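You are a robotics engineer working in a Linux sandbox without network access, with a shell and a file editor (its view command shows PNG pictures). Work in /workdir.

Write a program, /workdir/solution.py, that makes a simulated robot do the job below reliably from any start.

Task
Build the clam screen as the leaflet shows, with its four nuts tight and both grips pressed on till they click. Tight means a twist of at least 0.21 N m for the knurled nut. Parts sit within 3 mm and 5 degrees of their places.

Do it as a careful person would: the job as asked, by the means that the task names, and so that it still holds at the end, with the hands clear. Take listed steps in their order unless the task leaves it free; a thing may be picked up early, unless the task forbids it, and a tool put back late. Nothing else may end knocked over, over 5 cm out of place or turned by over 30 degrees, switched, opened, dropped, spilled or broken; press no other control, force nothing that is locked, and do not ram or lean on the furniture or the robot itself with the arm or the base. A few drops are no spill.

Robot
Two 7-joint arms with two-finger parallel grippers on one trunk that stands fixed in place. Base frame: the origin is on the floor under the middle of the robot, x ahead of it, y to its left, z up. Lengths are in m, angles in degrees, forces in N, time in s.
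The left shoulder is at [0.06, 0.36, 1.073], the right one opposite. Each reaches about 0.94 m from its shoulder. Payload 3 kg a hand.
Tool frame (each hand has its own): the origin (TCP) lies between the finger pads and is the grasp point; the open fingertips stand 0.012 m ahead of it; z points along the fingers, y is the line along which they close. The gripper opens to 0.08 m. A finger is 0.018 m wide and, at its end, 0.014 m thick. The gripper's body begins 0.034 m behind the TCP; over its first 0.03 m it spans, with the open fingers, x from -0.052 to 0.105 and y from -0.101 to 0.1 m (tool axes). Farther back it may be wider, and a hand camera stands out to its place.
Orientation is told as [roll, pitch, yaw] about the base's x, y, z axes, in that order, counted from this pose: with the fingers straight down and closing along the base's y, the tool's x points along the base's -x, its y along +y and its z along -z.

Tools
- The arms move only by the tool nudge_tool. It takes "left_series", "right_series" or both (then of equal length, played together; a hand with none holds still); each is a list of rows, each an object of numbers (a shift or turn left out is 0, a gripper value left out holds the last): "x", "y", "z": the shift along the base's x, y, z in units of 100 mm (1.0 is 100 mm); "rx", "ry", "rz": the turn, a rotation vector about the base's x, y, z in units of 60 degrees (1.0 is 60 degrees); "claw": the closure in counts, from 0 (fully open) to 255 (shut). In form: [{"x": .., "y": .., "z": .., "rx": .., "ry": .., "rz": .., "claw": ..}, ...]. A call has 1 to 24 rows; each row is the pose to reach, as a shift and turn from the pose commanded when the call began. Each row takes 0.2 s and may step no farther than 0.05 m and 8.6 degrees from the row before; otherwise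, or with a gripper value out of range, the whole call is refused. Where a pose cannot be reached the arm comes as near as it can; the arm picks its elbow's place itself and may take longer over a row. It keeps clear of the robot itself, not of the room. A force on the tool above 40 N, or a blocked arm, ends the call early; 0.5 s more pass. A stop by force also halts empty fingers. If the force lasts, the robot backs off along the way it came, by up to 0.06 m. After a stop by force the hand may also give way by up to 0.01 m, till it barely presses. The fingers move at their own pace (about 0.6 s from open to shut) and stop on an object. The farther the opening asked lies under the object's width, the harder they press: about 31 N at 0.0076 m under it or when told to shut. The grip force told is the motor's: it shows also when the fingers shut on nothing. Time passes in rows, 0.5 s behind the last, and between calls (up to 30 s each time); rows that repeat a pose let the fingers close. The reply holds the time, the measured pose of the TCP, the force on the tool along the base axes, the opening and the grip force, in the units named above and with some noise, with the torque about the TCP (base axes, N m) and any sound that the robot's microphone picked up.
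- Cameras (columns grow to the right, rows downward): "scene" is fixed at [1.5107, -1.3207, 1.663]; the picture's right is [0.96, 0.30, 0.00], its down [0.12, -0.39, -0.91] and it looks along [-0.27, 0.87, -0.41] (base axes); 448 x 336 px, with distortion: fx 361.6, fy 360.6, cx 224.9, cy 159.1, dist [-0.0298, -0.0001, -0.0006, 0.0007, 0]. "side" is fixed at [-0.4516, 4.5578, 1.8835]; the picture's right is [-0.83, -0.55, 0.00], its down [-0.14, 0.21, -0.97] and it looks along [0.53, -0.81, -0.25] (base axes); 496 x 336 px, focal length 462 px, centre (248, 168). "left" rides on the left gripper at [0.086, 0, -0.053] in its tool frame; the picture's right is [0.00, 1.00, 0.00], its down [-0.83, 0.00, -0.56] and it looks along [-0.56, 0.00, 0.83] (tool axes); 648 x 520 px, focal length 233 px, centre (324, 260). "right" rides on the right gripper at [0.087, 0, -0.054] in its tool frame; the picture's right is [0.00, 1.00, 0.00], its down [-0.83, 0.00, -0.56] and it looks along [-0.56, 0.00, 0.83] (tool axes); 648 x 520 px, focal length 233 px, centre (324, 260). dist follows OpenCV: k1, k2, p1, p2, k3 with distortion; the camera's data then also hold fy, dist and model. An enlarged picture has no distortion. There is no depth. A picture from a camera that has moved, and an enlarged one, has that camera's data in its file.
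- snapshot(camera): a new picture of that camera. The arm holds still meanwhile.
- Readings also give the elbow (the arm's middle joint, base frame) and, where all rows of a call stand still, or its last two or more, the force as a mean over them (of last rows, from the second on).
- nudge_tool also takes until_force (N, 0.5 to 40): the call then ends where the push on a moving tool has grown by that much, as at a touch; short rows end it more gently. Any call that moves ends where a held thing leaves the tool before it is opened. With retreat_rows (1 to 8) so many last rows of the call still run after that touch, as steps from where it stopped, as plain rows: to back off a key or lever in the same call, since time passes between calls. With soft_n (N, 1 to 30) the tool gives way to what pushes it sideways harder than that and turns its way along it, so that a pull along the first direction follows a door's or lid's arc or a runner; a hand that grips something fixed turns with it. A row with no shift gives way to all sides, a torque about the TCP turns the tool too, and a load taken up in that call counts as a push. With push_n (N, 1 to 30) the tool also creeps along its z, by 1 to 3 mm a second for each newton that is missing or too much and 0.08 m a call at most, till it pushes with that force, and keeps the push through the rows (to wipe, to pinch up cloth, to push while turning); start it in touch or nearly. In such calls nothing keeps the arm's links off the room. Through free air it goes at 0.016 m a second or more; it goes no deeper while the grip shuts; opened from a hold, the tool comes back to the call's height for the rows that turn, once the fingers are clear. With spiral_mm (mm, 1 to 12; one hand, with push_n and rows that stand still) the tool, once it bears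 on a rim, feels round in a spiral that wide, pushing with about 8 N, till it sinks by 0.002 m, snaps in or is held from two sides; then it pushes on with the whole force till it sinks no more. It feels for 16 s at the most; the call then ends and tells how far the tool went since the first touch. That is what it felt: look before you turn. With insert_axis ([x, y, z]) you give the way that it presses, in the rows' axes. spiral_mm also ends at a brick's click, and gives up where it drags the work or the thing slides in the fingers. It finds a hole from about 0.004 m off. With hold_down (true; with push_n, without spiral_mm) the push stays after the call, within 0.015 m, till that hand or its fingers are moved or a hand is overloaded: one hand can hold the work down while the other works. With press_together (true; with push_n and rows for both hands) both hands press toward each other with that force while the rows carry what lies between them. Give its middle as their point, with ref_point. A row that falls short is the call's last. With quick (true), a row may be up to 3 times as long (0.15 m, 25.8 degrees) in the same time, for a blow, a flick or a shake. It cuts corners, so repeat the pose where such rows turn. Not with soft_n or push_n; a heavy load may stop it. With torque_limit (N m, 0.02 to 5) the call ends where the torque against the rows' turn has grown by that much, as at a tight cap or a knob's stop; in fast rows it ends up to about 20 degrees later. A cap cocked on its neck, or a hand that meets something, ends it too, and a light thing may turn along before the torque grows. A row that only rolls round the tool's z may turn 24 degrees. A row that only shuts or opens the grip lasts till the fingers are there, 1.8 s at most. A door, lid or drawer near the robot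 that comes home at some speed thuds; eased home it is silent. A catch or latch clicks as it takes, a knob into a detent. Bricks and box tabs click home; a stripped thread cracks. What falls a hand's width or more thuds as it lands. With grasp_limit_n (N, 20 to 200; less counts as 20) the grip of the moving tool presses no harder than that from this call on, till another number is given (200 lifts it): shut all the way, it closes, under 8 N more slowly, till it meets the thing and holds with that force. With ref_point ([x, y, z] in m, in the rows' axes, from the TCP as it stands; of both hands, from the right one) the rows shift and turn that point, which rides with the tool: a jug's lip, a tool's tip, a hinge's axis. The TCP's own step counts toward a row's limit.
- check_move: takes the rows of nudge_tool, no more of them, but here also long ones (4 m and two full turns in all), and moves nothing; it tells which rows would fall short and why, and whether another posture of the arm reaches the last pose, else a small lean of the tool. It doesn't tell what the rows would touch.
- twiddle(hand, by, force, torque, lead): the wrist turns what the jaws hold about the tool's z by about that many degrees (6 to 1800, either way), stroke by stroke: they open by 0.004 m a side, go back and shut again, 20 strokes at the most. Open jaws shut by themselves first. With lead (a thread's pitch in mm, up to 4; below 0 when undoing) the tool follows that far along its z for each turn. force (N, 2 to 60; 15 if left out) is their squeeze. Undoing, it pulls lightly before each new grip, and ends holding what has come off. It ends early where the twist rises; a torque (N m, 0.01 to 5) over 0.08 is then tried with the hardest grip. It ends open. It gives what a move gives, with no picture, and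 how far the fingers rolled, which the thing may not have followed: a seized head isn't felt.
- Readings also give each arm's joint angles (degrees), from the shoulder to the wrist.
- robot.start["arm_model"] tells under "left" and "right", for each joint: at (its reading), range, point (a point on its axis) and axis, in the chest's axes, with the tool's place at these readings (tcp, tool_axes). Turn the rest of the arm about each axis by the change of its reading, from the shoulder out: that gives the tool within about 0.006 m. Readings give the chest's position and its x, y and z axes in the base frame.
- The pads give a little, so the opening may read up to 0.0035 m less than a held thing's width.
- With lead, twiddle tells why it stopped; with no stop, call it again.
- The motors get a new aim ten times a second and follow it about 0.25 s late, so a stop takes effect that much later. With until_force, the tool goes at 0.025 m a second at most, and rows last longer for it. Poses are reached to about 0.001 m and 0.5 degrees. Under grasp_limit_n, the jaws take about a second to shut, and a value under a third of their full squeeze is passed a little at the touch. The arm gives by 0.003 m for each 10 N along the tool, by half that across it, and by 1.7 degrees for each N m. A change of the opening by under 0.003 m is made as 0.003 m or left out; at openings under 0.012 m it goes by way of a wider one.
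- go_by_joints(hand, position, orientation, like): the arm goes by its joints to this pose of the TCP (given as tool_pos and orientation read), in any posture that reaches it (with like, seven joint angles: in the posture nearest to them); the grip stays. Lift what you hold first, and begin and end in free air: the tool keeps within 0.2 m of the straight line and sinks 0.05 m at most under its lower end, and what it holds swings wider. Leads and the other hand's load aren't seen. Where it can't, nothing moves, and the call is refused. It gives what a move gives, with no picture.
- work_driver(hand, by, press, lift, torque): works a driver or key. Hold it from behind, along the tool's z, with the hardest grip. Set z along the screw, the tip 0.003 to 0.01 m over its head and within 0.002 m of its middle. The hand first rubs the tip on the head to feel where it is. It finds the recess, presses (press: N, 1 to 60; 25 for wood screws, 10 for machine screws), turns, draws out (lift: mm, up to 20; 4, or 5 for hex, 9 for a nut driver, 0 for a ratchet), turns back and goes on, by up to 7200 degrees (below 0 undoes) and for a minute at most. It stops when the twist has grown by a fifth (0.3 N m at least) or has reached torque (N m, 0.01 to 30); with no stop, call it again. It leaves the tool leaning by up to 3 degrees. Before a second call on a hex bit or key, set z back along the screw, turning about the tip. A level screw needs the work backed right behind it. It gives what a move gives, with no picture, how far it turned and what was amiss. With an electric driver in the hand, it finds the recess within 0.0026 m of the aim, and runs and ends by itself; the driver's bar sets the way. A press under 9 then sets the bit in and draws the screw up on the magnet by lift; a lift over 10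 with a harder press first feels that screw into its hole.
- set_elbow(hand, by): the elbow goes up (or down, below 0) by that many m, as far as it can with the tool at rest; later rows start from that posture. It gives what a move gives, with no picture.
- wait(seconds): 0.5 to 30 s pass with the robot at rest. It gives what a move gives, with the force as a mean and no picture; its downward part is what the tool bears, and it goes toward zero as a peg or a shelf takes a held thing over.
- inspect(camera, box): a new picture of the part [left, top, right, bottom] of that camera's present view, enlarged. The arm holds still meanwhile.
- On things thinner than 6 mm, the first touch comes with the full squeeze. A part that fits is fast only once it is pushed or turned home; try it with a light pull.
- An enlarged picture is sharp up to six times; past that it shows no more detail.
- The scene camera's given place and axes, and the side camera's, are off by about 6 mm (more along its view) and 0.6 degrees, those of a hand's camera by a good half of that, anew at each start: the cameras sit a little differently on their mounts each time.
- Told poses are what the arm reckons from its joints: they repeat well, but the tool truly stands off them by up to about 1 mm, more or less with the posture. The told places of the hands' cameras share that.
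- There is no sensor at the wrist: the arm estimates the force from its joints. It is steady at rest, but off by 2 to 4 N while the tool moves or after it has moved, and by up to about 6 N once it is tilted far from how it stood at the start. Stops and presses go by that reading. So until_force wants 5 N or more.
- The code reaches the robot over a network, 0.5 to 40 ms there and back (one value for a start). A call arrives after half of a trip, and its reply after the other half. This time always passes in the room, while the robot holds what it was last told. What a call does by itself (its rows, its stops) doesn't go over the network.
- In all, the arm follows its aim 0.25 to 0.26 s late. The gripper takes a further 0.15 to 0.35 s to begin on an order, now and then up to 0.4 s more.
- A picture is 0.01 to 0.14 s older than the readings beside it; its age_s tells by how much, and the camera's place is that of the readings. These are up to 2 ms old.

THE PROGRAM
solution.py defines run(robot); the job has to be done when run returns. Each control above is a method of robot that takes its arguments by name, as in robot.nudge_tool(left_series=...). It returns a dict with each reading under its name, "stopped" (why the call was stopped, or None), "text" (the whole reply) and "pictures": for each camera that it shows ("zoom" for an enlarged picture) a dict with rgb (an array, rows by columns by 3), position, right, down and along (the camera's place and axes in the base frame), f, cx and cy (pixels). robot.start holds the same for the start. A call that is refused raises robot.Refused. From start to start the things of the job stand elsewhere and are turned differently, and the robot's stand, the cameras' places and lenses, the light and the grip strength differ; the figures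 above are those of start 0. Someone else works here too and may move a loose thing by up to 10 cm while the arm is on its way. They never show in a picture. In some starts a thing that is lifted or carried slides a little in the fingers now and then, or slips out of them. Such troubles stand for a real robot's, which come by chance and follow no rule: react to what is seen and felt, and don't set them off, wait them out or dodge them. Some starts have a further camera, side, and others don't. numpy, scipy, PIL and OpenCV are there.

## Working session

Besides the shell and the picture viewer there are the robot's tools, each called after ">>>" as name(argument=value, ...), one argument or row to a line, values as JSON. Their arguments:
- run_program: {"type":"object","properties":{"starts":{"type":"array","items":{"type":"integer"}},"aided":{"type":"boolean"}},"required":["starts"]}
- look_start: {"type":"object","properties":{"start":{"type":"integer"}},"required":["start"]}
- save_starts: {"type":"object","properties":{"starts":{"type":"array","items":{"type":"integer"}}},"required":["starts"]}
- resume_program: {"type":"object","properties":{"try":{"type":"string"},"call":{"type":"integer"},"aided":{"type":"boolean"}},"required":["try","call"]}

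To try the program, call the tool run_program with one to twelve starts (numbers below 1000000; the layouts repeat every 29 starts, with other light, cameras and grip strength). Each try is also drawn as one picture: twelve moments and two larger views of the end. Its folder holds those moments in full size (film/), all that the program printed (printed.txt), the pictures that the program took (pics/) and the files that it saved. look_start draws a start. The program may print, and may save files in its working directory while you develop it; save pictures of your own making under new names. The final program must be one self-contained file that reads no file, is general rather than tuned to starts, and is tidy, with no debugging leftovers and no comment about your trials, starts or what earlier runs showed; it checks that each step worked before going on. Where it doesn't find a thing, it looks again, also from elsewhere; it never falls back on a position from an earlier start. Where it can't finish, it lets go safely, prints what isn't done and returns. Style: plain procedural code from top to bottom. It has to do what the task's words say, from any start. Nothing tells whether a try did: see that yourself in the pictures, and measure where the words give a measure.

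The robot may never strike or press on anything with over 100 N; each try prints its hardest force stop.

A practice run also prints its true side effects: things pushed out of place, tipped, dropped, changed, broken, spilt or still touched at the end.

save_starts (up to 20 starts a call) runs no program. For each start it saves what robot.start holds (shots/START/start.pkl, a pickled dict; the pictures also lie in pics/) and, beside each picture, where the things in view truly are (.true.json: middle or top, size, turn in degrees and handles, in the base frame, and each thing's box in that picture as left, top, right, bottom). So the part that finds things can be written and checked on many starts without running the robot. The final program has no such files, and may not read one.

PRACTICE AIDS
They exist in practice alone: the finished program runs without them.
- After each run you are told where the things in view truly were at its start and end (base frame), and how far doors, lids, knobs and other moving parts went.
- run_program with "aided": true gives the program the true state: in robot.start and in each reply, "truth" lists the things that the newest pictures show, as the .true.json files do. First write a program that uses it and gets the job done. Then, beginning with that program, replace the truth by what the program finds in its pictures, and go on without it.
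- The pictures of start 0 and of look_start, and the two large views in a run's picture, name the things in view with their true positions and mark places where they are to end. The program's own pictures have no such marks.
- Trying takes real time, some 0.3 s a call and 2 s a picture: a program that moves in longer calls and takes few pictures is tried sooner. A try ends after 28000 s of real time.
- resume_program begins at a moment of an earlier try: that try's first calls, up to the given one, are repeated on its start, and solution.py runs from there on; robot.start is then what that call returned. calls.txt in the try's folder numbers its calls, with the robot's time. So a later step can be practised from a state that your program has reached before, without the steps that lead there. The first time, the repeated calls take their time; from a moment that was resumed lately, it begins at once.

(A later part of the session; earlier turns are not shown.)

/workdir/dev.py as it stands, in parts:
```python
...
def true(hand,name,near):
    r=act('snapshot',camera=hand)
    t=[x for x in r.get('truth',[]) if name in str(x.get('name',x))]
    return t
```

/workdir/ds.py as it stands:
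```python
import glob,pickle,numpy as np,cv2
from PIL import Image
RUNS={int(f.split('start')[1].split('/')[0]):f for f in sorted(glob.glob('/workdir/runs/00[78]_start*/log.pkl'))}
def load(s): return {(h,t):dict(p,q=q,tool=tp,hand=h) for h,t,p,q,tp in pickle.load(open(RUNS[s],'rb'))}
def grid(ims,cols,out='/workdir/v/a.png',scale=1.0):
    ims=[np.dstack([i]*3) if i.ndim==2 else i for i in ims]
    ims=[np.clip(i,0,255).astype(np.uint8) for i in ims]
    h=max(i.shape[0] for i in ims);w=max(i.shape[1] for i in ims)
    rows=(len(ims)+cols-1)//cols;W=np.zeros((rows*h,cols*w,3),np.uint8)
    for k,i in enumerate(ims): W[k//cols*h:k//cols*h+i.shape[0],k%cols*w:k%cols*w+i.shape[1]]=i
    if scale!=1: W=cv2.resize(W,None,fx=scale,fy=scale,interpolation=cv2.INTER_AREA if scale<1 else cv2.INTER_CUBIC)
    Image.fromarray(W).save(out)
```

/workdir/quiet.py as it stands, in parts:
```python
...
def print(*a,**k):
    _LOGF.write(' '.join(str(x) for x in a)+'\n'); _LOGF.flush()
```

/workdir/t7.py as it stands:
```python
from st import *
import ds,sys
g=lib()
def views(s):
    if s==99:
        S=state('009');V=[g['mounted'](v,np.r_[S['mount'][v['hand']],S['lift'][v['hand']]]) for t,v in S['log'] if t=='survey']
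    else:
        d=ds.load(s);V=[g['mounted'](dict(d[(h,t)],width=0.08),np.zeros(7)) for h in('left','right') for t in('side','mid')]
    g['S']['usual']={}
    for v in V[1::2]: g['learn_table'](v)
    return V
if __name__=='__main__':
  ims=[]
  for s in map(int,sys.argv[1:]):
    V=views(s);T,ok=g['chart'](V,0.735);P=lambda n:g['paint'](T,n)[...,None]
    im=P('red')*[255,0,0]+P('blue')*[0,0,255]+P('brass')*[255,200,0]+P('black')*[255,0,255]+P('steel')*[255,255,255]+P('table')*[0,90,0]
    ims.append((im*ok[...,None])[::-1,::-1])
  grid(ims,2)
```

```bash
cd /workdir && cat src/70_handle.py
```

```text
# ---------------------------------------------------------------- getting about

def home(hand):
    return np.array([0.45, 0.42 * SIDE[hand], 1.05]), tool(90 * SIDE[hand])


def load_points(hand):
    """Points of the hand and of what it holds, in the tool's frame."""
    shapes = [BODY[::3], finger_points(0.08)]
    if S['hold'][hand]:
        length, width, height = SIZE[S['hold'][hand]['kind']]
        box = lattice((-length / 2, length / 2), (-width / 2, width / 2), (-height / 2, height / 2), step=0.03)
        shapes.append(placed(S['hold'][hand], box))
    return np.concatenate(shapes)


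def route(hand, stations, step):
    poses, start = [], S['aim'][hand]
    for station in stations:
        if np.linalg.norm(station[0] - start[0]) > 1e-4 or not np.allclose(station[1], start[1], atol=1e-3):
            poses += path(hand, start, station, step)
            start = station
    return poses + [stations[-1]]


def travel(hand, point, axes, width=None):
    """Rises clear of the work, crosses over, drawing the arm in where it must, and comes down to the pose."""
    for other in SIDE:
        if other != hand and np.linalg.norm(point - home(hand)[0]) > 0.001:
            park(other)
    shape = load_points(hand)
    tall = ndimage.maximum_filter(S['ground'], 15) > 0.9
    safe = 0.812 if any(seat['kind'] == 'grip' for seat in S['built']) else 0.79
    ends = [S['aim'][hand], (np.array(point, float), axes)]
    near_by = np.linalg.norm(ends[0][0] - ends[1][0]) < 0.15 and np.allclose(ends[0][1], ends[1][1], atol=0.2)
    for pull in (0, 0.05, 0.1, 0.15, 0.2):
        inward = [towards(bearing(hand, p)) * (0 if near_by else np.clip(reach_from(hand, p) - 0.76 + 2 * pull, 0, 0.1 + pull))
                  for p, _ in ends]
        gates = [(p - shift, r) for (p, r), shift in zip(ends, inward)]
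        swept = np.array([p + shape @ r.T for p, r in path(hand, *gates, 0.02)])
        if not tall[cell_of(swept)].any():
            break
    level = safe + max(-(shape @ r.T)[:, 2].min() for _, r in path(hand, *gates, 1) + ends)
    stations = [(at_height(p, max(p[2], level)), r) for p, r in (ends[0], *gates, ends[1])] + ends[1:]
    stopped = play({hand: route(hand, stations, 0.03 if S['hold'][hand] else 0.045)}, width)['stopped']
    if stopped:
        raise Trouble(stopped)


def park(hand):
    if np.linalg.norm(S['aim'][hand][0] - home(hand)[0]) > 0.01:
        travel(hand, *home(hand))
        if np.abs(postures(hand, [home(hand)])[0][0] - reading(hand, 'joint angles')).max() > 25:
            repose(hand, *home(hand))


def survey_views(shift=0.):
    views = []
    for hand in sorted(SIDE, key=lambda hand: -np.linalg.norm(S['aim'][hand][0] - home(hand)[0])):
        for y in (0., 0.34):
            travel(hand, (0.63 + shift, (y + shift) * SIDE[hand], 1.03 - shift / 2), tool(0, 28), 0.08)
            views.append(look(hand))
    return views


def calibrate(hand, marks):
    """Finds how the hand's camera sits on its mount from the holes of the nuts, seen from all round."""
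    sign = SIDE[hand]
    plans = []
    for mark in sorted(marks, key=lambda mark: np.linalg.norm(marks - mark, axis=1).sum()):
        poses = []
        for side, pitch, roll, pixel in ((20, 42, 0, (324, 280)), (20, 0, 0, (324, 110)), (60, 0, 25, (450, 260)),
                                         (100, 0, -25, (200, 260)), (130, 30, 0, (324, 130)), (180, -25, 0, (324, 280)),
                                         (180, 0, 0, (324, 110)), (240, 0, 0, (324, 280))):
            axes = tool(bearing(hand, mark) + side * sign, pitch, roll * sign)
            point = eye_pose(mark, axes, 0.1, pixel)[0]
            ray = eye_pose(mark, axes, 1.1, pixel)[0] - point
            poses.append((point + ray * max(0.06, (0.84 - point[2]) / ray[2]), axes))
        plans.append([p for p, slack in zip(poses, postures(hand, poses)[1]) if slack > 5 and p[0][0] < 0.82])
    sights = []
    for point, axes in max(plans, key=len):
        travel(hand, point, axes)
        view = look(hand)
        for i, mark in enumerate(marks):
            if in_sight(view, mark + lattice((-0.02, 0.02), (-0.02, 0.02), (0, 0), step=0.02)[None]).all():
                found = hole_at(view, mark, 0.014)
                if found is not None and np.linalg.norm(found - view['eye']) < 0.35:
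                    sights.append((view, i, project(view, found), np.linalg.norm(found - view['eye']) / view['f']))

    def misses(x):
        places = marks + np.c_[x[7:].reshape(-1, 2), np.zeros(len(marks))]
        seen = [(project(mounted(view, x), places[i]) - pixel) * scale / 0.0003 for view, i, pixel, scale in sights]
        return np.concatenate(seen + [x / np.r_[[0.005] * 3, [0.01] * 3, 0.002, [0.02] * (len(x) - 7)]])

    result = least_squares(misses, np.zeros(7 + 2 * len(marks)), loss='soft_l1', x_scale=1e-3)
    doubt = np.sqrt(np.diag(np.linalg.inv(result.jac.T @ result.jac)))
    e = np.hypot(*result.fun[:2 * len(sights)].reshape(-1, 2).T) * 0.3  #D
    note('cal', hand, [len(p) for p in plans], len(sights), (result.x[:3] * 1000).round(1), np.degrees(result.x[3:6]).round(2), 'dz %.1f' % (result.x[6] * 1000), 'res %.2f %.2f' % (np.median(e), e.max()), 'sd', (doubt[:7] * 1000).round(1))  #D
    S['mount'][hand], S['sag'][hand] = result.x[:6], result.x[6]
    S['aim'][hand] = pose(hand)


# ---------------------------------------------------------------- taking and setting down

def two_views(hand, point, axes):
    """Pictures from beside and from straight above a grasp, where the hand then stays."""
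    above = point + UP * 0.085
    aside = unit(at_height(axes[:, 1], 0)) * 0.07
    views = []
    for spot in (min(above + aside, above - aside, key=lambda p: reach_from(hand, p)), above):
        travel(hand, spot, axes, 0.08)
        views.append(look(hand))
    return views


def refit(views, part):
    if part['kind'] == 'grip':
        return fit_grip(views, part, 0.006)
    if part['kind'] != 'nut':
        return fit(views, part, 0.007, (0.02, 5))
    nut = fit(views, part, 0.006, (0.003, 0.1))
    if abs(nut['at'][2] - 0.729) < 0.004:
        nut['at'][2] = 0.729
    hole = hole_at(views[-1], nut['at'] + UP * 0.009, 0.003)
    return dict(nut, seen=0.) if hole is None else dict(nut, at=hole - UP * 0.009)


def apart(one, other):
    """How far two places of a part differ, at its ends."""
    ends = np.array([[1, 0, 0], [-1, 0, 0]]) * SIZE[one['kind']][0] / 2 * (one['kind'] != 'nut')
    return np.linalg.norm(placed(one, ends) - placed(other, ends), axis=1).max()


def take(hand, part, hold):
    """Looks closely at a loose part, grips it and checks the grip."""
    found = refit(two_views(hand, *tool_pose(part, hold)), part)
    note('take', hand, brief(part), '->', brief(found), 'hold', hold['at'], hold['opening'], hold['cost'])  #D
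    if found['seen'] < 0.45:
        raise Trouble('a %s is not where it was seen' % part['kind'])
    moved = apart(found, part)
    part.update(found)
    if moved > 0.012:
        return False
    point, axes = tool_pose(part, hold)
    move(hand, point + UP * 0.03, axes, hold['opening'], step=0.015)
    move(hand, point, step=0.005, until_force=9)
    S['loose'] = [other for other in S['loose'] if other is not part]
    S['hold'][hand] = hold
    width = set_jaws(hand, 0)
    show(hand, 'gripped')  #D
    if abs(width + 0.001 - hold['width']) > 0.004:
        raise Trouble('the fingers missed a %s' % part['kind'])
    return True


def check_hold(hand):
    if abs(reading(hand, 'gripper_width') + 0.001 - S['hold'][hand]['width']) > 0.004:
        raise Trouble('a %s slipped from the fingers' % S['hold'][hand]['kind'])


def let_go(hand, play_room):
    set_jaws(hand, S['hold'][hand]['width'] + play_room)
    S['hold'][hand] = None
    move(hand, S['aim'][hand][0] + UP * 0.04, step=0.02)


def set_down(hand, goal):
    """Carries what the hand holds to a place on the table and leaves it there."""
    point, axes = tool_pose(goal, S['hold'][hand])
    travel(hand, point + UP * 0.035, axes)
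    check_hold(hand)
    advance(hand, point + UP * 0.0005, step=0.004, until_force=7)
    show(hand, 'set')  #D
    S['loose'].append({key: carried(hand)[key] for key in ('kind', 'at', 'axes')})
    let_go(hand, 0.012)


def shift_part(part, users, keep_out):
    """Moves a small part to a free spot, handy for the first of the arms `users` that this can be done for."""
    top = heights(things(but=part))
    for user in users:
        goals = free_spots(part, user, keep_out)
        plans = [(*best_way(hand, ways_to_take(hand, part, False)[:30:3], goals, top), hand) for hand in SIDE
                 if reach_from(hand, part['at']) < 0.89]
        cost, hold, goal, hand = min(plans, key=lambda plan: plan[0], default=(np.inf,) * 4)
        if np.isfinite(cost):
            note('shift', user, cost, brief(goal))  #D
            if take(hand, part, hold):
                set_down(hand, goal)
            return
    raise Trouble('a %s cannot be moved' % part['kind'])


def drag_frame(first, last, grips):
    """Takes a post of the frame in each hand and slides it from one place to the other."""
    for hand in SIDE:
        park(hand)
    starts = {hand: (ends[0], axes) for hand, (ends, axes) in grips.items()}
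    together({hand: (point + UP * 0.1, axes) for hand, (point, axes) in starts.items()}, 0.04, 0.08)
    frame = fit([look(hand) for hand in SIDE], S['frame'], 0.006, rims=frame_rims())
    note('drag', brief(S['frame']), brief(frame), last)  #D
    if frame['seen'] < 0.35 or apart(frame, S['frame']) > 0.006:
        raise Trouble('the frame is not where it was seen')
    posts = {hand: (point - S['frame']['at']) @ S['frame']['axes'] for hand, (point, _) in starts.items()}
    first = np.r_[frame['at'][:2], first[2] + wrap(heading(frame['axes'][:, 0]) - first[2])]

    def poses_at(place, rise):
        frame = make_frame(place, rise)
        return {hand: (placed(frame, posts[hand]), starts[hand][1]) for hand in SIDE}

    together(poses_at(first, 0.04), 0.015, 0.026)
    together(poses_at(first, 0), 0.005, until_force=10)
    play({hand: [S['aim'][hand]] * 4 for hand in SIDE}, 0)
    for hand in SIDE: show(hand, 'post')  #D
    if not all(0.002 < reading(hand, 'gripper_width') < 0.011 for hand in SIDE):
        raise Trouble('the fingers missed a post of the frame')
    count = 3 + int((np.hypot(*(last - first)[:2]) + 0.003 * abs(last[2] - first[2])) / 0.009)
    way = [poses_at(first, 0.004)] * 2 + [poses_at(place, 0.004) for place in np.linspace(first, last, count)]
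    way += [poses_at(last, 0.002), poses_at(last, 0)]
    stopped = play({hand: [poses[hand] for poses in way] for hand in SIDE})['stopped']
    for hand in SIDE: show(hand, 'dragged')  #D
    if stopped:
        raise Trouble(stopped)
    play({hand: [S['aim'][hand]] * 4 for hand in SIDE}, 0.026)
    together(poses_at(last, 0.1), 0.03)
    S['frame'] = make_frame(last)
    S['frame'] = fit([look(hand) for hand in SIDE], S['frame'], 0.008, rims=frame_rims())
    note('dragged', brief(S['frame']))  #D
    together({hand: home(hand) for hand in SIDE}, 0.045)


def together(goals, step, width=None, **options):
    series = {hand: path(hand, S['aim'][hand], goal, step) for hand, goal in goals.items()}
    count = max(map(len, series.values())) + 1
    stopped = play({hand: poses + poses[-1:] * (count - len(poses)) for hand, poses in series.items()}, width, **options)['stopped']
    if stopped:
        raise Trouble(stopped)


def bring_frame():
    """Slides the frame to where the arms can work on it, having moved the small parts out of its way."""
    for _ in range(12):
        start = place_of(S['frame'])
        way = plan_slide() if stretch(start[None])[0] > 0.775 else None
        if way is None:
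            return
        swept = np.any([footprint(make_frame(place), 0.012) for place in way], 0)
        small = [part for part in S['loose'] if part['kind'] in ('nut', 'grip')]
        in_way = [part for part in small if (footprint(part, 0) & swept).any()]
        if in_way:
            in_way.sort(key=lambda part: -part['at'][1])
            part = next((part for part in in_way if any(ways_to_take(hand, part, False) for hand in SIDE)), in_way[0])
            same = [other['at'][1] for other in small if other['kind'] == part['kind']]
            users = ['left', 'right'] if part['at'][1] > np.median(same) else ['right', 'left']
            shift_part(part, users, ndimage.binary_dilation(swept, iterations=3))
            continue
        for last in way[:3:-4]:
            grips = abs(last[2] - start[2]) < 50 and plan_drag(start, last)
            if grips:
                drag_frame(start, last, grips)
                break
        else:
            raise Trouble('the hands cannot get at the frame')
```

```bash
cd /workdir && cat src/80_build.py src/90_run.py dev.py e4.py
```

```text
# ---------------------------------------------------------------- building

def seats_of(kind):
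    """The places of a kind of part, in the frame's own axes."""
    if kind == 'grip':
        return [dict(kind=kind, at=np.array([u, v, 0.040]), axes=turn([0, math.pi / 2, 0])) for u, v, _, _ in PEGS]
    if kind == 'nut':
        return [make_part(kind, u, v, 0.044, 0) for u, v, _, _ in STUDS]
    if kind == 'bar':
        return [make_part(kind, 0.033 * i, 0, 0.022, 90) for i in range(-3, 4)]
    return [make_part(kind, 0, v, 0.018 if kind == 'blue' else 0.0305, 0) for v in (-0.085, 0.085)]


def goals_at(seat):
    """The seat in the room, in each of the turns that the part may have there."""
    turns = range(0, 360, 20) if seat['kind'] in ('nut', 'grip') else (0, 180)
    return [seat_goal(seat, yaw, 0.01 * (seat['kind'] == 'grip')) for yaw in turns]


def seat_goal(seat, yaw, rise=0.):
    goal = on_frame(seat)
    return dict(goal, at=goal['at'] + UP * rise, axes=spin(yaw) @ goal['axes'], yaw=yaw)


def plan_part(seat):
    """The easiest (cost, hold, goal, hand, part) for filling a seat."""
    plans = [(np.inf, None, None, None, None)]
    for part in S['loose']:
        if part['kind'] == seat['kind']:
            top = heights(things(but=part))
            for hand in SIDE:
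                if reach_from(hand, part['at']) < 0.95:
                    plans.append((*best_way(hand, ways_to_take(hand, part, True)[:60], goals_at(seat), top), hand, part))
    return min(plans, key=lambda plan: plan[0])


def sight_held(hand, view):
    """Notes where the held part really sits in the fingers."""
    check_hold(hand)
    part = fit([view], carried(hand), 0.005, (0.001, 1.5)) if S['hold'][hand]['kind'] != 'bar' else dict(carried(hand), seen=0., miss=0.)
    point, axes = view['tool']
    note('held', brief(part), 'shift', ((part['at'] - carried(hand)['at']) @ axes * 1000).round(2), Rotation.from_matrix(axes.T @ part['axes'] @ carried(hand)['axes'].T @ axes).as_rotvec(degrees=True).round(2))  #D
    if part['seen'] > 0.4:
        S['hold'][hand] = dict(S['hold'][hand], at=(part['at'] - point) @ axes, axes=axes.T @ part['axes'])
    view['hidden'] = [corners(carried(hand))]


def sight_frame(views):
    before = make_frame(place_of(S['frame']))
    frame = fit(views, before, 0.005, (0.00002, 0.01), frame_rims())
    note('frame', brief(frame), (frame['doubt'] * 1000).round(2))  #D
    if frame['seen'] < 0.35 or apart(frame, before) > 0.008:
        raise Trouble('the frame is not where it was seen')
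    S['frame'] = frame


def hover(hand, seat, yaw):
    """Brings the held part over its seat, measuring it and the frame on the way."""
    rise = 0.791 - corners(on_frame(seat))[:, 2].min()
    views = []
    for aside in (0.045, 0):
        point, axes = tool_pose(seat_goal(seat, yaw, rise), S['hold'][hand])
        across = unit(at_height(axes[:, 1], 0)) * aside
        travel(hand, min(point + across, point - across, key=lambda p: np.linalg.norm(p - S['frame']['at'])), axes)
        views.append(look(hand))
        sight_held(hand, views[-1])
    sight_frame(views)


def lay_in(hand, seat, yaw):
    """Lowers the strip or bar in the hand into its seat."""
    def pose_over(rise):
        return tool_pose(seat_goal(seat, yaw, rise), S['hold'][hand])

    kind = seat['kind']
    entry = {'blue': 0.039, 'red': 0.023, 'bar': 0.010}[kind]
    for attempt in range(4):
        hover(hand, seat, yaw)
        move(hand, *pose_over(entry + 0.003), step=0.005)
        note('angle', Rotation.from_matrix(pose(hand)[1] @ S['aim'][hand][1].T).as_rotvec(degrees=True).round(2)); show(hand, 'entry')  #D
        stopped = advance(hand, *pose_over(entry - 0.008), step=0.002, until_force=8)
        if not stopped:
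            advance(hand, *pose_over(0), step=0.003, until_force=8)
        show(hand, 'down')  #D
        if pose(hand)[0][2] - pose_over(0)[0][2] < 0.0025:
            let_go(hand, 0.007)
            S['built'].append(seat)
            return
        move(hand, pose_over(entry + 0.008)[0], step=0.005)
    raise Trouble('a %s does not go into its seat' % kind)


def screw_on(hand, seat, yaw):
    """Slips the nut in the hand over its stud, runs it down and tightens it."""
    def pose_over(rise):
        return tool_pose(seat_goal(seat, yaw, rise), S['hold'][hand])

    for attempt in range(4):
        hover(hand, seat, yaw)
        move(hand, *pose_over(0.017), step=0.004)
        advance(hand, *pose_over(0.003), step=0.0012, until_force=6)
        show(hand, 'touch')  #D
        if pose(hand)[0][2] - pose_over(0)[0][2] < 0.01:
            break
        move(hand, pose_over(0.02)[0], step=0.005)
    else:
        raise Trouble('a nut does not go onto its stud')
    S['hold'][hand] = None
    for _ in range(6):
        snug = act('twiddle', hand=hand, by=1800, lead=1.0, torque=0.25)['stopped']
        S['aim'][hand] = pose(hand)
        show(hand, 'twiddle')  #D
        if snug and tighten(hand):
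            break
    else:
        raise Trouble('a nut does not get tight')
    move(hand, S['aim'][hand][0] + UP * 0.04, step=0.02)
    S['built'].append(seat)


def tighten(hand):
    """Turns the nut between the open fingers with the hardest grip; tells whether the twist came up."""
    point, axes = S['aim'][hand]
    ahead = split(hand, point, axes)[1] - bearing(hand, point) - 135 * SIDE[hand]
    move(hand, point, spin(max(-20 - ahead, 0)) @ axes)
    set_jaws(hand, 0)
    twists = [0.]
    while len(twists) < 18 and twists[-1] < 0.45:
        move(hand, point, spin(-5) @ S['aim'][hand][1])
        twists.append(reading(hand, 'wrist_torque')[2])
    note('twists', round(ahead), np.array(twists), extra(S['reading']))  #D
    set_jaws(hand, 0.042)
    return max(twists) > 0.25


def press_on(hand, seat, yaw):
    """Stands the grip in the hand on its peg and presses it home with the fingertips."""
    def pose_over(rise):
        return tool_pose(seat_goal(seat, yaw, rise), S['hold'][hand])

    travel(hand, *pose_over(0.052))
    view = look(hand); sight_held(hand, view)
    move(hand, *pose_over(0.027), step=0.006)
    show(hand, 'entry'); look(hand)  #D
    advance(hand, *pose_over(0.011), step=0.002, until_force=9)
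    show(hand, 'on'); look(hand)  #D
    set_jaws(hand, 0.045); look(hand)
    S['hold'][hand] = None
    move(hand, S['aim'][hand][0] + UP * 0.05, step=0.02)
    head = on_frame(seat)['at'] + UP * 0.03
    axes = tool(bearing(hand, head) + 90 * SIDE[hand])
    travel(hand, head + UP * 0.05, axes, 0)
    look(hand)
    advance(hand, head + UP * 0.008, step=0.003, until_force=6)
    show(hand, 'touch'); note(true(hand, 'grip', 0))  #D
    play({hand: [S['aim'][hand]] * 12}, push_n=30)
    show(hand, 'pressed'); note(true(hand, 'grip', 0)); note(S['reading']['text'])  #D
    move(hand, head + UP * 0.05, step=0.02)
    S['built'].append(seat)


# ---------------------------------------------------------------- the job

def get_ready(robot):
    """Raises the hands, calibrates their cameras and takes stock of the table."""
    S.update(robot=robot, reading=robot.start, usual={}, built=[], loose=[], ground=np.full(GRID.shape[:2], TABLE),
             mount={hand: np.zeros(6) for hand in SIDE}, sag=dict.fromkeys(SIDE, 0.), hold=dict.fromkeys(SIDE))
    S['aim'] = {hand: pose(hand) for hand in SIDE}
    together({hand: home(hand) for hand in SIDE}, 0.045, 0.08)
    views = survey_views()
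    for view in views[::2]:
        learn_table(view)
    S['top'] = table_top(views)
    marks = []
    for nut in find_nuts(views, S['top'] > 0):
        if nut['seen'] > 0.3 and all(np.linalg.norm(at_height(nut['at'], 0.738) - mark) > 0.02 for mark in marks):
            marks.append(at_height(nut['at'], 0.738))
    for hand in reversed(SIDE):
        calibrate(hand, np.array(marks))
    views = [mounted(view) for view in views]
    S['top'] = table_top(views)
    take_stock(views)


import pickle,sys,traceback
_LOGF=open('log.txt','w'); _VIEWS=[]
np.set_printoptions(precision=4,suppress=True,linewidth=200)
def note(*a):
    _LOGF.write('[%d %.0fs] '%(len(_VIEWS),S['reading']['time_s'])+' '.join('%.4g'%x if isinstance(x,float) else str(x) for x in a)+'\n'); _LOGF.flush()
def extra(r):
    std=('time_s','left_','right_','chest','left joints','right joints','truth')
    return ' | '.join(l for l in r['text'].split('\n') if not l.startswith(std))
def show(h,tag=''):
    r=S['reading']; d=(pose(h)[0]-S['aim'][h][0])*1000
    note(tag,h[0],pose(h)[0],'off',d.round(1),'F',r[h+'_contact_force'],'T',r[h+'_wrist_torque'],'w',r[h+'_gripper_width'],r[h+'_grasp_force'],r['stopped'] or '',extra(r))
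def brief(p):
    return '%s %s y%.2f t%.1f%s'%(p['kind'],p['at'],heading(p['axes'][:,0]),np.degrees(np.arcsin(p['axes'][2,0])),' seen %.2f miss %.2f'%(p['seen'],p['miss']) if 'seen' in p else '')+(' other %.2f'%p['other'] if 'other' in p else '')
def keep(v):
    _VIEWS.append({k:x for k,x in v.items() if k!='layers'})
def dump(name='state'):
    pickle.dump({k:v for k,v in S.items() if k!='robot'},open(name+'.pkl','wb'))
def dump_views():
    for v in _VIEWS:
        if 'rgb' in v: v['png']=cv2.imencode('.png',v.pop('rgb'),[cv2.IMWRITE_PNG_COMPRESSION,1])[1]
    pickle.dump(_VIEWS,open('views.pkl','wb'))
def checkpoint(name):
    act('wait',seconds=0.5); note('CHECKPOINT',name,S['reading']['time_s']); dump(name)
def restore(robot,path):
    S.update(pickle.load(open(path,'rb'))); S['robot']=robot
    if 'arm_model' not in robot.start: note('no arm model in start')
def guarded(f):
    def run(robot):
        try: f(robot)
        except Exception: note(traceback.format_exc()); print(traceback.format_exc()[-600:])
        finally: dump(); dump_views()
    return run
def dev_build(kinds,seats=None):
    for kind in kinds:
      for seat in seats or seats_of(kind):
        if any(s['kind']==kind and np.allclose(s['at'][:2],seat['at'][:2]) for s in S['built']): continue
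        cost,hold,goal,hand,part=plan_part(seat)
        if hand is None: note('no plan',brief(seat));continue
        note('plan',cost,hand,brief(part),brief(goal),hold['at'],np.degrees(split(hand,*tool_pose(part,hold))[0]).round())
        take(hand,part,hold)
        move(hand,S['aim'][hand][0]+UP*0.02,step=0.005)
        {'nut':lambda *a:screw_on(*a),'grip':lambda *a:press_on(*a)}.get(kind,lay_in)(hand,seat,goal['yaw'])
      checkpoint(kind)
def true(hand,name,near):
    r=act('snapshot',camera=hand)
    t=[x for x in r.get('truth',[]) if name in str(x.get('name',x))]
    return t
@guarded
def run(robot):
    restore(robot,'/workdir/runs/015_start2/snug.pkl')
    S['hold']['left']=None
    note(tighten('left'));move('left', S['aim']['left'][0] + UP * 0.04, step=0.02);S['built'].append(seats_of('nut')[0])
    dev_build(['grip'])
```

```bash
cd /workdir && ls runs/ runs/016_start2 runs/015_start2 | head -80; cat st.py ed.py mk.sh; cat runs/016_start2/log.txt | cut -c1-420
```

```text
runs/:
003_start0
004_start2
005_start2
006_start2
007_start0
007_start1
007_start2
007_start3
007_start4
007_start5
007_start6
007_start7
007_start8
007_start9
008_start15
008_start16
008_start17
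008_start21
008_start22
008_start25
008_start27
008_start28
009_start2
010_start2
011_start2
012_start2
013_start2
014_start2
015_start2
016_start2

runs/015_start2:
calls.txt
film
film.png
log.txt
pics
printed.txt
snug.pkl
solution.py
state.pkl
views.pkl

runs/016_start2:
calls.txt
film
film.png
grip.pkl
log.txt
pics
printed.txt
solution.py
state.pkl
views.pkl
import pickle,glob,numpy as np,cv2,os
from ds import grid
def lib():
    g={}
    exec(''.join(open(f).read() for f in sorted(glob.glob('/workdir/src/*.py'))),g); return g
def state(run):
    return pickle.load(open(glob.glob(f'/workdir/runs/{run}*/state.pkl')[0],'rb'))
def rect(g,v,origin,ex,ey,nx,ny,res,tick=0.005):
    a=(np.arange(nx)-nx/2+.5)*res;b=(np.arange(ny)-ny/2+.5)*res
    P=np.array(origin)+a[None,:,None]*np.array(ex)-b[:,None,None]*np.array(ey)
    im=g['sample'](v,v['rgb'],P).copy()
    im=np.clip(255*(im/255.)**0.8,0,255).astype(np.uint8)
    for i in range(-100,101):
        for j in range(-100,101):
            x=int(nx/2+i*tick/res);y=int(ny/2-j*tick/res)
            if 0<=x<nx and 0<=y<ny: im[y,x]=(0,255,0);
            if i==0 and j==0: cv2.drawMarker(im,(x,y),(255,0,0),cv2.MARKER_CROSS,9)
    return im
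def views(run):
    V=pickle.load(open(glob.glob(f'/workdir/runs/{run}*/views.pkl')[0],'rb'))
    class L(list):
        def __getitem__(s,i):
            if isinstance(i,slice): return [s[k] for k in range(*i.indices(len(s)))]
            v=list.__getitem__(s,i);return dict(v,rgb=cv2.imdecode(v['png'],1),layers={})
    return L(V)
class R: start=pickle.load(open('/workdir/shots/0/start.pkl','rb'))
def setup(run,name='state'):
    g=lib();g['S'].update(pickle.load(open(glob.glob(f'/workdir/runs/{run}*/{name}.pkl')[0],'rb')));g['S']['robot']=R
    np.set_printoptions(precision=4,suppress=True,linewidth=200)
    g['note']=print;g['brief']=lambda p:'%s %s y%.2f t%.1f%s'%(p['kind'],p['at'],g['heading'](p['axes'][:,0]),np.degrees(np.arcsin(p['axes'][2,0])),' seen %.2f miss %.2f'%(p['seen'],p['miss']) if 'seen' in p else '')
    return g,g['S'],views(run)
def overlay(g,v,part,rims=None,span=0.0015,z=2,im=None):
    im=cv2.resize(v['rgb'],None,fx=z,fy=z,interpolation=cv2.INTER_CUBIC) if im is None else im
    for rim,m in rims or [(g['rim_of'](part['kind']),(g['MATERIAL'][part['kind']],))]:
        l,e,n,gr,mass=g['edge_marks'](v,g['layer'](v,m),part,rim,span)
        for a,b,c in zip(g['project'](v,g['placed'](part,l))*z,g['project'](v,e)*z,mass):
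            cv2.circle(im,tuple(int(x) for x in a),3,(0,255,0),1)
            if c>0.3: cv2.circle(im,tuple(int(x) for x in b),1,(255,255,0),-1)
    return im
def inhand(g,v,hold):
    p,a=v['tool'];return dict(hold,at=p+a@hold['at'],axes=a@hold['axes'])
def sub(f,a,b,n=1):
    f='/workdir/src/'+f if not f.startswith('/') else f
    import glob; f=glob.glob(f+'*')[0]
    s=open(f).read(); assert s.count(a)>=1,(f,a); assert n==0 or s.count(a)==n,(f,a,s.count(a)); open(f,'w').write(s.replace(a,b))
def func(f,name,new):
    import glob,re; f=glob.glob('/workdir/src/'+f+'*')[0]; s=open(f).read()
    i=s.index('def '+name+'('); m=re.search(r'\n\n\n',s[i:]); j=i+m.end() if m else len(s)
    open(f,'w').write(s[:i]+(new.strip('\n')+'\n\n\n' if new.strip() else '')+s[j:])
def add(f,new):
    import glob; f=glob.glob('/workdir/src/'+f+'*')[0]; open(f,'a').write(new.strip('\n')+'\n\n\n')
#!/bin/bash
cd /workdir; cat src/*.py dev.py "$@" > solution.py; python3 -m py_compile solution.py
[0 768s] twists -4 [ 0.   -0.05  0.08  0.09  0.25  0.34  0.39  0.32  0.28  0.1   0.13  0.01  0.42  0.34  0.29  0.29  0.21  0.13] 
[0 769s] True
[0 771s] plan 1.006 left grip [0.6901 0.5221 0.7333] y14.40 t0.3 grip [0.6551 0.1377 0.78  ] y80.14 t-90.0 [-0.0076  0.      0.0098] [  6. -25.   0.]
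[2 778s] take left grip [0.6901 0.5221 0.7333] y14.40 t0.3 -> grip [0.6921 0.5197 0.732 ] y14.86 t0.2 seen 0.65 miss 1.79 other 2.41 hold [-0.0076  0.      0.0098] 0.039 1.006
[2 783s] gripped l [0.6818 0.517  0.7371] off [ 0.3  0.1 -0.6] F [-2.0, 1.7, 1.5] T [-0.19, -0.07, -0.01] w 0.0235 42  
[3 791s] held grip [0.6552 0.1379 0.8224] y133.13 t-89.7 seen 0.00 miss 1.00 shift [0. 0. 0.] [-0. -0. -0.]
[3 793s] entry l [0.6553 0.1435 0.8079] off [ 0.4  0.1 -0.1] F [2.0, 0.6, 2.4] T [0.17, 0.09, -0.55] w 0.0235 42.3  
[4 795s] on l [0.6553 0.1434 0.7921] off [0.4 0.  0.1] F [1.8, 1.2, 1.0] T [0.06, 0.07, -0.56] w 0.0235 42.3  
[7 809s] touch l [0.6554 0.1373 0.8141] off [0. 0. 0.] F [-0.8, 2.3, 2.5] T [-0.31, -0.12, 0.08] w 0 32.7 stopped in row 15 (left hand): the force on the tool changed by as much as was asked; the commanded pose now lies on the row's line, as far along as the tool got stopped in row 15 (left hand): the force on the tool changed by as much as was asked; the commanded pose now lies on the row's line, as far along as the
[7 809s] [{'name': 'hand grip', 'centre': [0.655, 0.137, 0.771], 'size': [0.025, 0.025, 0.06], 'yaw': 74.0, 'tilt': 0, 'foot_top_z': [0.741, 0.802]}, {'name': 'hand grip', 'centre': [0.695, -0.457, 0.732], 'size': [0.025, 0.025, 0.06], 'yaw': -89.0, 'tilt': 88, 'foot_top_z': [0.716, 0.748]}]
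[7 812s] pressed l [0.6559 0.137  0.8127] off [0. 0. 0.] F [-8.0, 5.6, 28.4] T [-0.26, 0.05, 0.07] w 0 32.4  heard: snap
[7 812s] [{'name': 'hand grip', 'centre': [0.655, 0.137, 0.77], 'size': [0.025, 0.025, 0.06], 'yaw': 74.0, 'tilt': 1, 'foot_top_z': [0.74, 0.8]}, {'name': 'hand grip', 'centre': [0.695, -0.457, 0.732], 'size': [0.025, 0.025, 0.06], 'yaw': -89.0, 'tilt': 88, 'foot_top_z': [0.716, 0.748]}]
[7 812s] time_s: 812.2
left_tool_pos: [0.6559, 0.137, 0.8124]
left_orientation: [0.2, 0.1, -110.2]
left_contact_force: [-8.0, 5.6, 28.4]
left_mean force: [-7.66, 5.37, 26.96]
left_wrist_torque: [-0.26, 0.05, 0.07]
left_gripper_width: 0.0
left_grasp_force: 32.4
left_joint angles: [-3.7, 39.9, 25.4, 106.2, -25.9, 39.4, -73.3]
left_elbow: [0.3218, 0.341, 1.2667]
right_tool_pos: [0.4493, -0.4204, 1.0501]
right_orientation: [0.1, 0.2, 89.8]
right_contact_force: [0.4, 2.7, 0.5]
right_mean force: [0.29, 2.55, 0.58]
right_wrist_torque: [-0.4, -0.09, 0.04]
right_gripper_width: 0.019
right_grasp_force: 0.1
right_joint angles: [-8.8, -25.4, 0.1, 148.0, -0.2, 57.5, -98.4]
right_elbow: [-0.0002, -0.351, 1.3941]
left joints allow a turn about the tool's z of: [150.0, -240.0]
chest position: [-0.0006, -0.0002, 1.073]
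chest axes: [[1.0, 0.0, 0.0007], [0.0, 1.0, 0.0001], [-0.0007, -0.0001, 1.0]]
heard: snap
[7 813s] plan 1.019 right grip [ 0.6925 -0.4542  0.7362] y-8.50 t0.0 grip [ 0.6669 -0.1381  0.78  ] y80.14 t-90.0 [-0.0076  0.      0.0098] [ -4. -25.   0.]
[9 821s] take right grip [ 0.6925 -0.4542  0.7362] y-8.50 t0.0 -> grip [ 0.6923 -0.4563  0.7356] y-8.30 t-0.4 seen 0.75 miss 1.47 other 2.08 hold [-0.0076  0.      0.0098] 0.039 1.019
[9 826s] gripped r [ 0.6814 -0.4549  0.7416] off [-0.1 -0.2  0.2] F [0.7, 0.9, 2.1] T [-0.26, -0.1, -0.16] w 0.0235 41.7  
[10 834s] held grip [ 0.667  -0.1378  0.8222] y-177.57 t-89.7 seen 0.00 miss 1.00 shift [0. 0. 0.] [-0.  0.  0.]
[10 836s] entry r [ 0.6662 -0.1324  0.8079] off [-0.5 -0.  -0.1] F [1.9, 2.9, 1.3] T [0.03, 0.05, -0.04] w 0.0235 42.3  
[11 838s] on r [ 0.6662 -0.132   0.8079] off [0. 0. 0.] F [1.4, 3.2, 2.2] T [0.01, 0.02, -0.06] w 0.0235 42 stopped in row 4 (right hand): the force on the tool changed by as much as was asked; the commanded pose now lies on the row's line, as far along as the tool got stopped in row 4 (right hand): the force on the tool changed by as much as was asked; the commanded pose now lies on the row's line, as far along as t
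[14 847s] touch r [ 0.6673 -0.1379  0.8077] off [ 0.4  0.2 -0.3] F [-0.7, 1.7, 2.1] T [-0.29, -0.13, -0.03] w 0 32.8  
[14 847s] [{'name': 'hand grip', 'centre': [0.654, 0.137, 0.77], 'size': [0.025, 0.025, 0.06], 'yaw': 74.0, 'tilt': 0, 'foot_top_z': [0.74, 0.8]}, {'name': 'hand grip', 'centre': [0.681, -0.189, 0.732], 'size': [0.025, 0.025, 0.06], 'yaw': 36.0, 'tilt': 88, 'foot_top_z': [0.716, 0.748]}]
[14 850s] pressed r [ 0.6674 -0.1388  0.776 ] off [0. 0. 0.] F [-15.9, -3.2, 31.4] T [-0.5, 0.05, 0.15] w 0 32.7  
[14 850s] [{'name': 'hand grip', 'centre': [0.654, 0.137, 0.77], 'size': [0.025, 0.025, 0.06], 'yaw': 74.0, 'tilt': 0, 'foot_top_z': [0.74, 0.8]}, {'name': 'hand grip', 'centre': [0.681, -0.189, 0.732], 'size': [0.025, 0.025, 0.06], 'yaw': 36.0, 'tilt': 88, 'foot_top_z': [0.716, 0.748]}]
[14 850s] time_s: 850.1
left_tool_pos: [0.4486, 0.4204, 1.0364]
left_orientation: [-0.2, 0.0, -90.0]
left_contact_force: [-1.4, 2.7, 0.0]
left_mean force: [-1.3, 2.68, 0.06]
left_wrist_torque: [-0.4, -0.11, -0.04]
left_gripper_width: 0.0
left_grasp_force: 32.5
left_joint angles: [-28.3, -25.7, 18.9, 149.0, 9.7, 56.2, -106.6]
left_elbow: [0.014, 0.3049, 1.392]
right_tool_pos: [0.6674, -0.1388, 0.7756]
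right_orientation: [0.0, 0.0, 110.1]
right_contact_force: [-15.9, -3.2, 31.4]
right_mean force: [-8.2, -0.78, 16.32]
right_wrist_torque: [-0.5, 0.05, 0.15]
right_gripper_width: 0.0
right_grasp_force: 32.7
right_joint angles: [26.2, 42.5, -6.4, 103.1, 7.7, 34.9, -94.9]
right_elbow: [0.3099, -0.2471, 1.2509]
right joints allow a turn about the tool's z of: [240.0, -150.0]
chest position: [-0.0011, 0.0, 1.0731]
chest axes: [[1.0, 0.0, 0.001], [0.0, 1.0, 0.0], [-0.001, 0.0, 1.0]]
[14 853s] CHECKPOINT grip 852.6
```

View /workdir/start0/pics/000_scene.png

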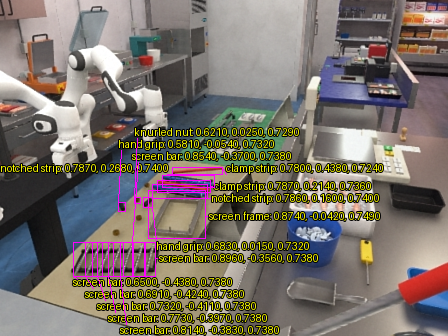

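```bash
cd /workdir && cat truths.py ds.py | head -70; python3 - <<'E'
import json,glob
for s in range(29):
    f=sorted(glob.glob(f'shots/{s}/**/*scene*.true.json',recursive=True))
    t=json.load(open(f[0]))
    t=t if isinstance(t,list) else t.get('things',t)
    if s==0: print(t[:2])
    break
E
```

```text
import json,glob,pickle,numpy as np
def things(s):
    out={}
    for f in glob.glob(f'/workdir/shots/{s}/pics/000_*.true.json'):
        for t in json.load(open(f))['things']:
            out[(t['name'],tuple(t['centre']))]=t
    return sorted(out.values(),key=lambda t:(t['name'],t['centre']))
if __name__=='__main__':
    import sys
    for s in map(int,sys.argv[1:]):
        d=pickle.load(open(f'shots/{s}/start.pkl','rb'))
        print('==',s,d['left_tool_pos'],d['right_tool_pos'],d['left_orientation'],d['right_orientation'],d['chest position'],list(d['pictures']))
        for t in things(s):
            print('  ',t['name'],t['centre'],t['size'],t['yaw'],t['tilt'],t['foot_top_z'],{k:v for k,v in t.items() if k not in('name','centre','size','yaw','tilt','foot_top_z','box')} or '')
import glob,pickle,numpy as np,cv2
from PIL import Image
RUNS={int(f.split('start')[1].split('/')[0]):f for f in sorted(glob.glob('/workdir/runs/00[78]_start*/log.pkl'))}
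def load(s): return {(h,t):dict(p,q=q,tool=tp,hand=h) for h,t,p,q,tp in pickle.load(open(RUNS[s],'rb'))}
def grid(ims,cols,out='/workdir/v/a.png',scale=1.0):
    ims=[np.dstack([i]*3) if i.ndim==2 else i for i in ims]
    ims=[np.clip(i,0,255).astype(np.uint8) for i in ims]
    h=max(i.shape[0] for i in ims);w=max(i.shape[1] for i in ims)
    rows=(len(ims)+cols-1)//cols;W=np.zeros((rows*h,cols*w,3),np.uint8)
    for k,i in enumerate(ims): W[k//cols*h:k//cols*h+i.shape[0],k%cols*w:k%cols*w+i.shape[1]]=i
    if scale!=1: W=cv2.resize(W,None,fx=scale,fy=scale,interpolation=cv2.INTER_AREA if scale<1 else cv2.INTER_CUBIC)
    Image.fromarray(W).save(out)
[{'name': 'screen frame', 'centre': [0.874, -0.042, 0.749], 'size': [0.3, 0.194, 0.059], 'yaw': 100.0, 'tilt': 0, 'foot_top_z': [0.72, 0.779], 'box': [148, 190, 205, 238]}, {'name': 'notched strip', 'centre': [0.786, 0.16, 0.74], 'size': [0.296, 0.022, 0.016], 'yaw': -1.0, 'tilt': 0, 'foot_top_z': [0.732, 0.748], 'box': [152, 184, 207, 198]}]
```

```bash
cd /workdir && cat t10.py t11.py t15.py | head -120; nproc; free -g
```

```text
from t7 import *
import t7,cal0,time,pickle,os
from truths import things
from scipy.optimize import least_squares
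def mounts(s):
    f=f'/workdir/v/mount{s}.pkl'
    if os.path.exists(f): return pickle.load(open(f,'rb'))
    d=ds.load(s);out={}
    for h in('left','right'):
        obs=[];pts=[]
        for tag in['c0','c1','c2','c3','c4','c5','frame']:
            v=cal0.cam(d[(h,tag)],np.zeros(6))
            for c,r in cal0.nuts(v):
                k=[i for i,p in enumerate(pts) if np.linalg.norm(p-c)<0.02]
                if not k: pts.append(c);k=[len(pts)-1]
                obs.append((tag,k[0],cal0.proj(v,c),np.linalg.norm(c-v['o'])))
        def fn(x):
            P=np.c_[x[7:].reshape(-1,2),np.full(len(pts),0.738+x[6])]
            V={t:cal0.cam(d[(h,t)],x[:6]) for t in set(o[0] for o in obs)}
            return np.concatenate([(cal0.proj(V[t],P[k])-uv)*dd/0.233 for t,k,uv,dd in obs]+[x[:3]/0.01*.3,x[3:6]/0.02*.3,x[6:7]/0.002*.3])
        out[h]=least_squares(fn,np.r_[np.zeros(7),np.array(pts)[:,:2].ravel()],loss='soft_l1',f_scale=0.3,x_scale=1e-3).x[:7]
    pickle.dump(out,open(f,'wb'));return out
def cviews(s,tags=('side','mid','frame')):
    if s==99: return views(99)
    d=ds.load(s);M=mounts(s)
    V=[g['mounted'](dict(d[(h,t)],width=0.08),M[h]) for h in('left','right') for t in tags]
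    views(s);return V
NAME={'frame':'screen frame','blue':'notched strip','red':'clamp strip','bar':'screen bar','nut':'knurled nut','grip':'hand grip'}
def err(p,T):
    c=[t for t in T if t['name']==NAME[p['kind']]];t=min(c,key=lambda t:np.linalg.norm(t['centre']-p['at']))
    e=(p['at']-t['centre'])*1000
    if p['kind']=='frame': e[2]+=20
    if np.abs(e).max()>40: return '%.2f/X'%p['seen']
    dy=g['wrap'](g['heading'](p['axes'][:,0])-t['yaw']-(90 if p['kind']=='bar' else 0),360 if p['kind']=='grip' else 180)
    return '%.2f/%.0f,%.0f'%(p['seen'],np.hypot(*e[:2]),e[2])+('' if p['kind']=='nut' else ',%.0f°'%dy)+('[%.1f %.1f]'%(p['miss'],p['other']) if 'other' in p else '')
if __name__=='__main__':
  for s in map(int,sys.argv[1:]):
    V=cviews(s);t0=time.time();top=g['table_top'](V);T=things(2 if s==99 else s);on=top>0
    st=g['chart'](V,0.738,'steel')
    R=[[g['fit'](V,g['make_part']('frame',x,y,0.729,yaw),0.008) for x,y,yaw,_ in g['matches'](st,st,g['ring'],0.2,1,0.3,top>0.05)],
       g['find_strips'](V,on,'blue'),g['find_strips'](V,on,'red'),g['find_bars'](V,top>0.025),g['find_nuts'](V,on),g['find_grips'](V,on)]
    print(s,'%.1fs'%(time.time()-t0),' | '.join((r[0]['kind'] if r else '-')+' '+' '.join(err(p,T) for p in r) for r in R))
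from t10 import *
S=g['S']
class R: start=pickle.load(open('/workdir/shots/0/start.pkl','rb'))
def stock(s):
    S.clear();S.update(robot=R,built=[],mount={h:np.zeros(6) for h in g['SIDE']},sag={h:0 for h in g['SIDE']},usual={})
    V=cviews(s);S['top']=g['table_top'](V);g['take_stock'](V);return V
def pic(way=None):
    top=g['heights'](g['things']());im=np.dstack([np.clip((top-0.715)*6000,0,255)*(S['top']>0)]*3)
    if way is not None:
        P=g['frame_points'](way[-1],g['lattice']((-.15,.15),(-.097,.097),(0,0),step=0.01));im[g['cell_of'](P)]=(255,0,0)
    return im[::-1,::-1]
if __name__=='__main__':
  ims=[]
  for s in map(int,sys.argv[1:]):
    stock(s);t0=time.time();o='';way0=None
    for k in range(3):
        F=S['frame'];st=g['stretch'](np.r_[F['at'][:2],g['heading'](F['axes'][:,0])][None])[0];o+=' %.3f'%st
        if st<0.77: break
        way=g['plan_slide']()
        if way is None: o+=' none';break
        o+=' -> '+str(way[-1].round(3));way0=way
        S['frame']=g['make_part']('frame',*way[-1][:2],0.729,way[-1][2])
    print(s,'%.1fs'%(time.time()-t0),''.join(p['kind'][0] for p in S['loose']),o);ims.append(pic())
  grid(ims,3,scale=0.7)
from st import *
ims=[]
for run,idx,tr in (('016',(0,1),(0.690,0.519,14.8)),('016',(7,8),(0.695,-0.457,-8.3)),('012',(19,20),(0.604,0.030,154)),('012',(25,26),(0.591,-0.104,93))):
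    g,S,V=setup(run);globals().update({k:x for k,x in g.items() if k not in('S',)})
    A=[V[i] for i in idx];P=make_part('grip',tr[0],tr[1],0.732,tr[2])
    for lo in (0.001,0.00002):
        print(run,[brief(fit(A,dict(P,axes=P['axes']@spin(y)),0.005,(lo,0.01))) for y in (0,180)])
    f=fit(A,P,0.005,(0.00002,0.01))
    for v in A:
        c=(project(v,f['at'])*4).astype(int)
        v2=dict(v,rgb=np.clip(255*(v['rgb']/255.)**0.6,0,255).astype(np.uint8));layer(v,("dark",));v2['layers']=v['layers']
        im=overlay(g,v2,f,z=4);ims.append(np.pad(im,((300,300),(300,300),(0,0)))[c[1]+300-230:c[1]+300+230,c[0]+300-170:c[0]+300+170])
grid(ims,4)
2
               total        used        free      shared  buff/cache   available
Mem:               3           0           3           0           0           3
Swap:              0           0           0
```

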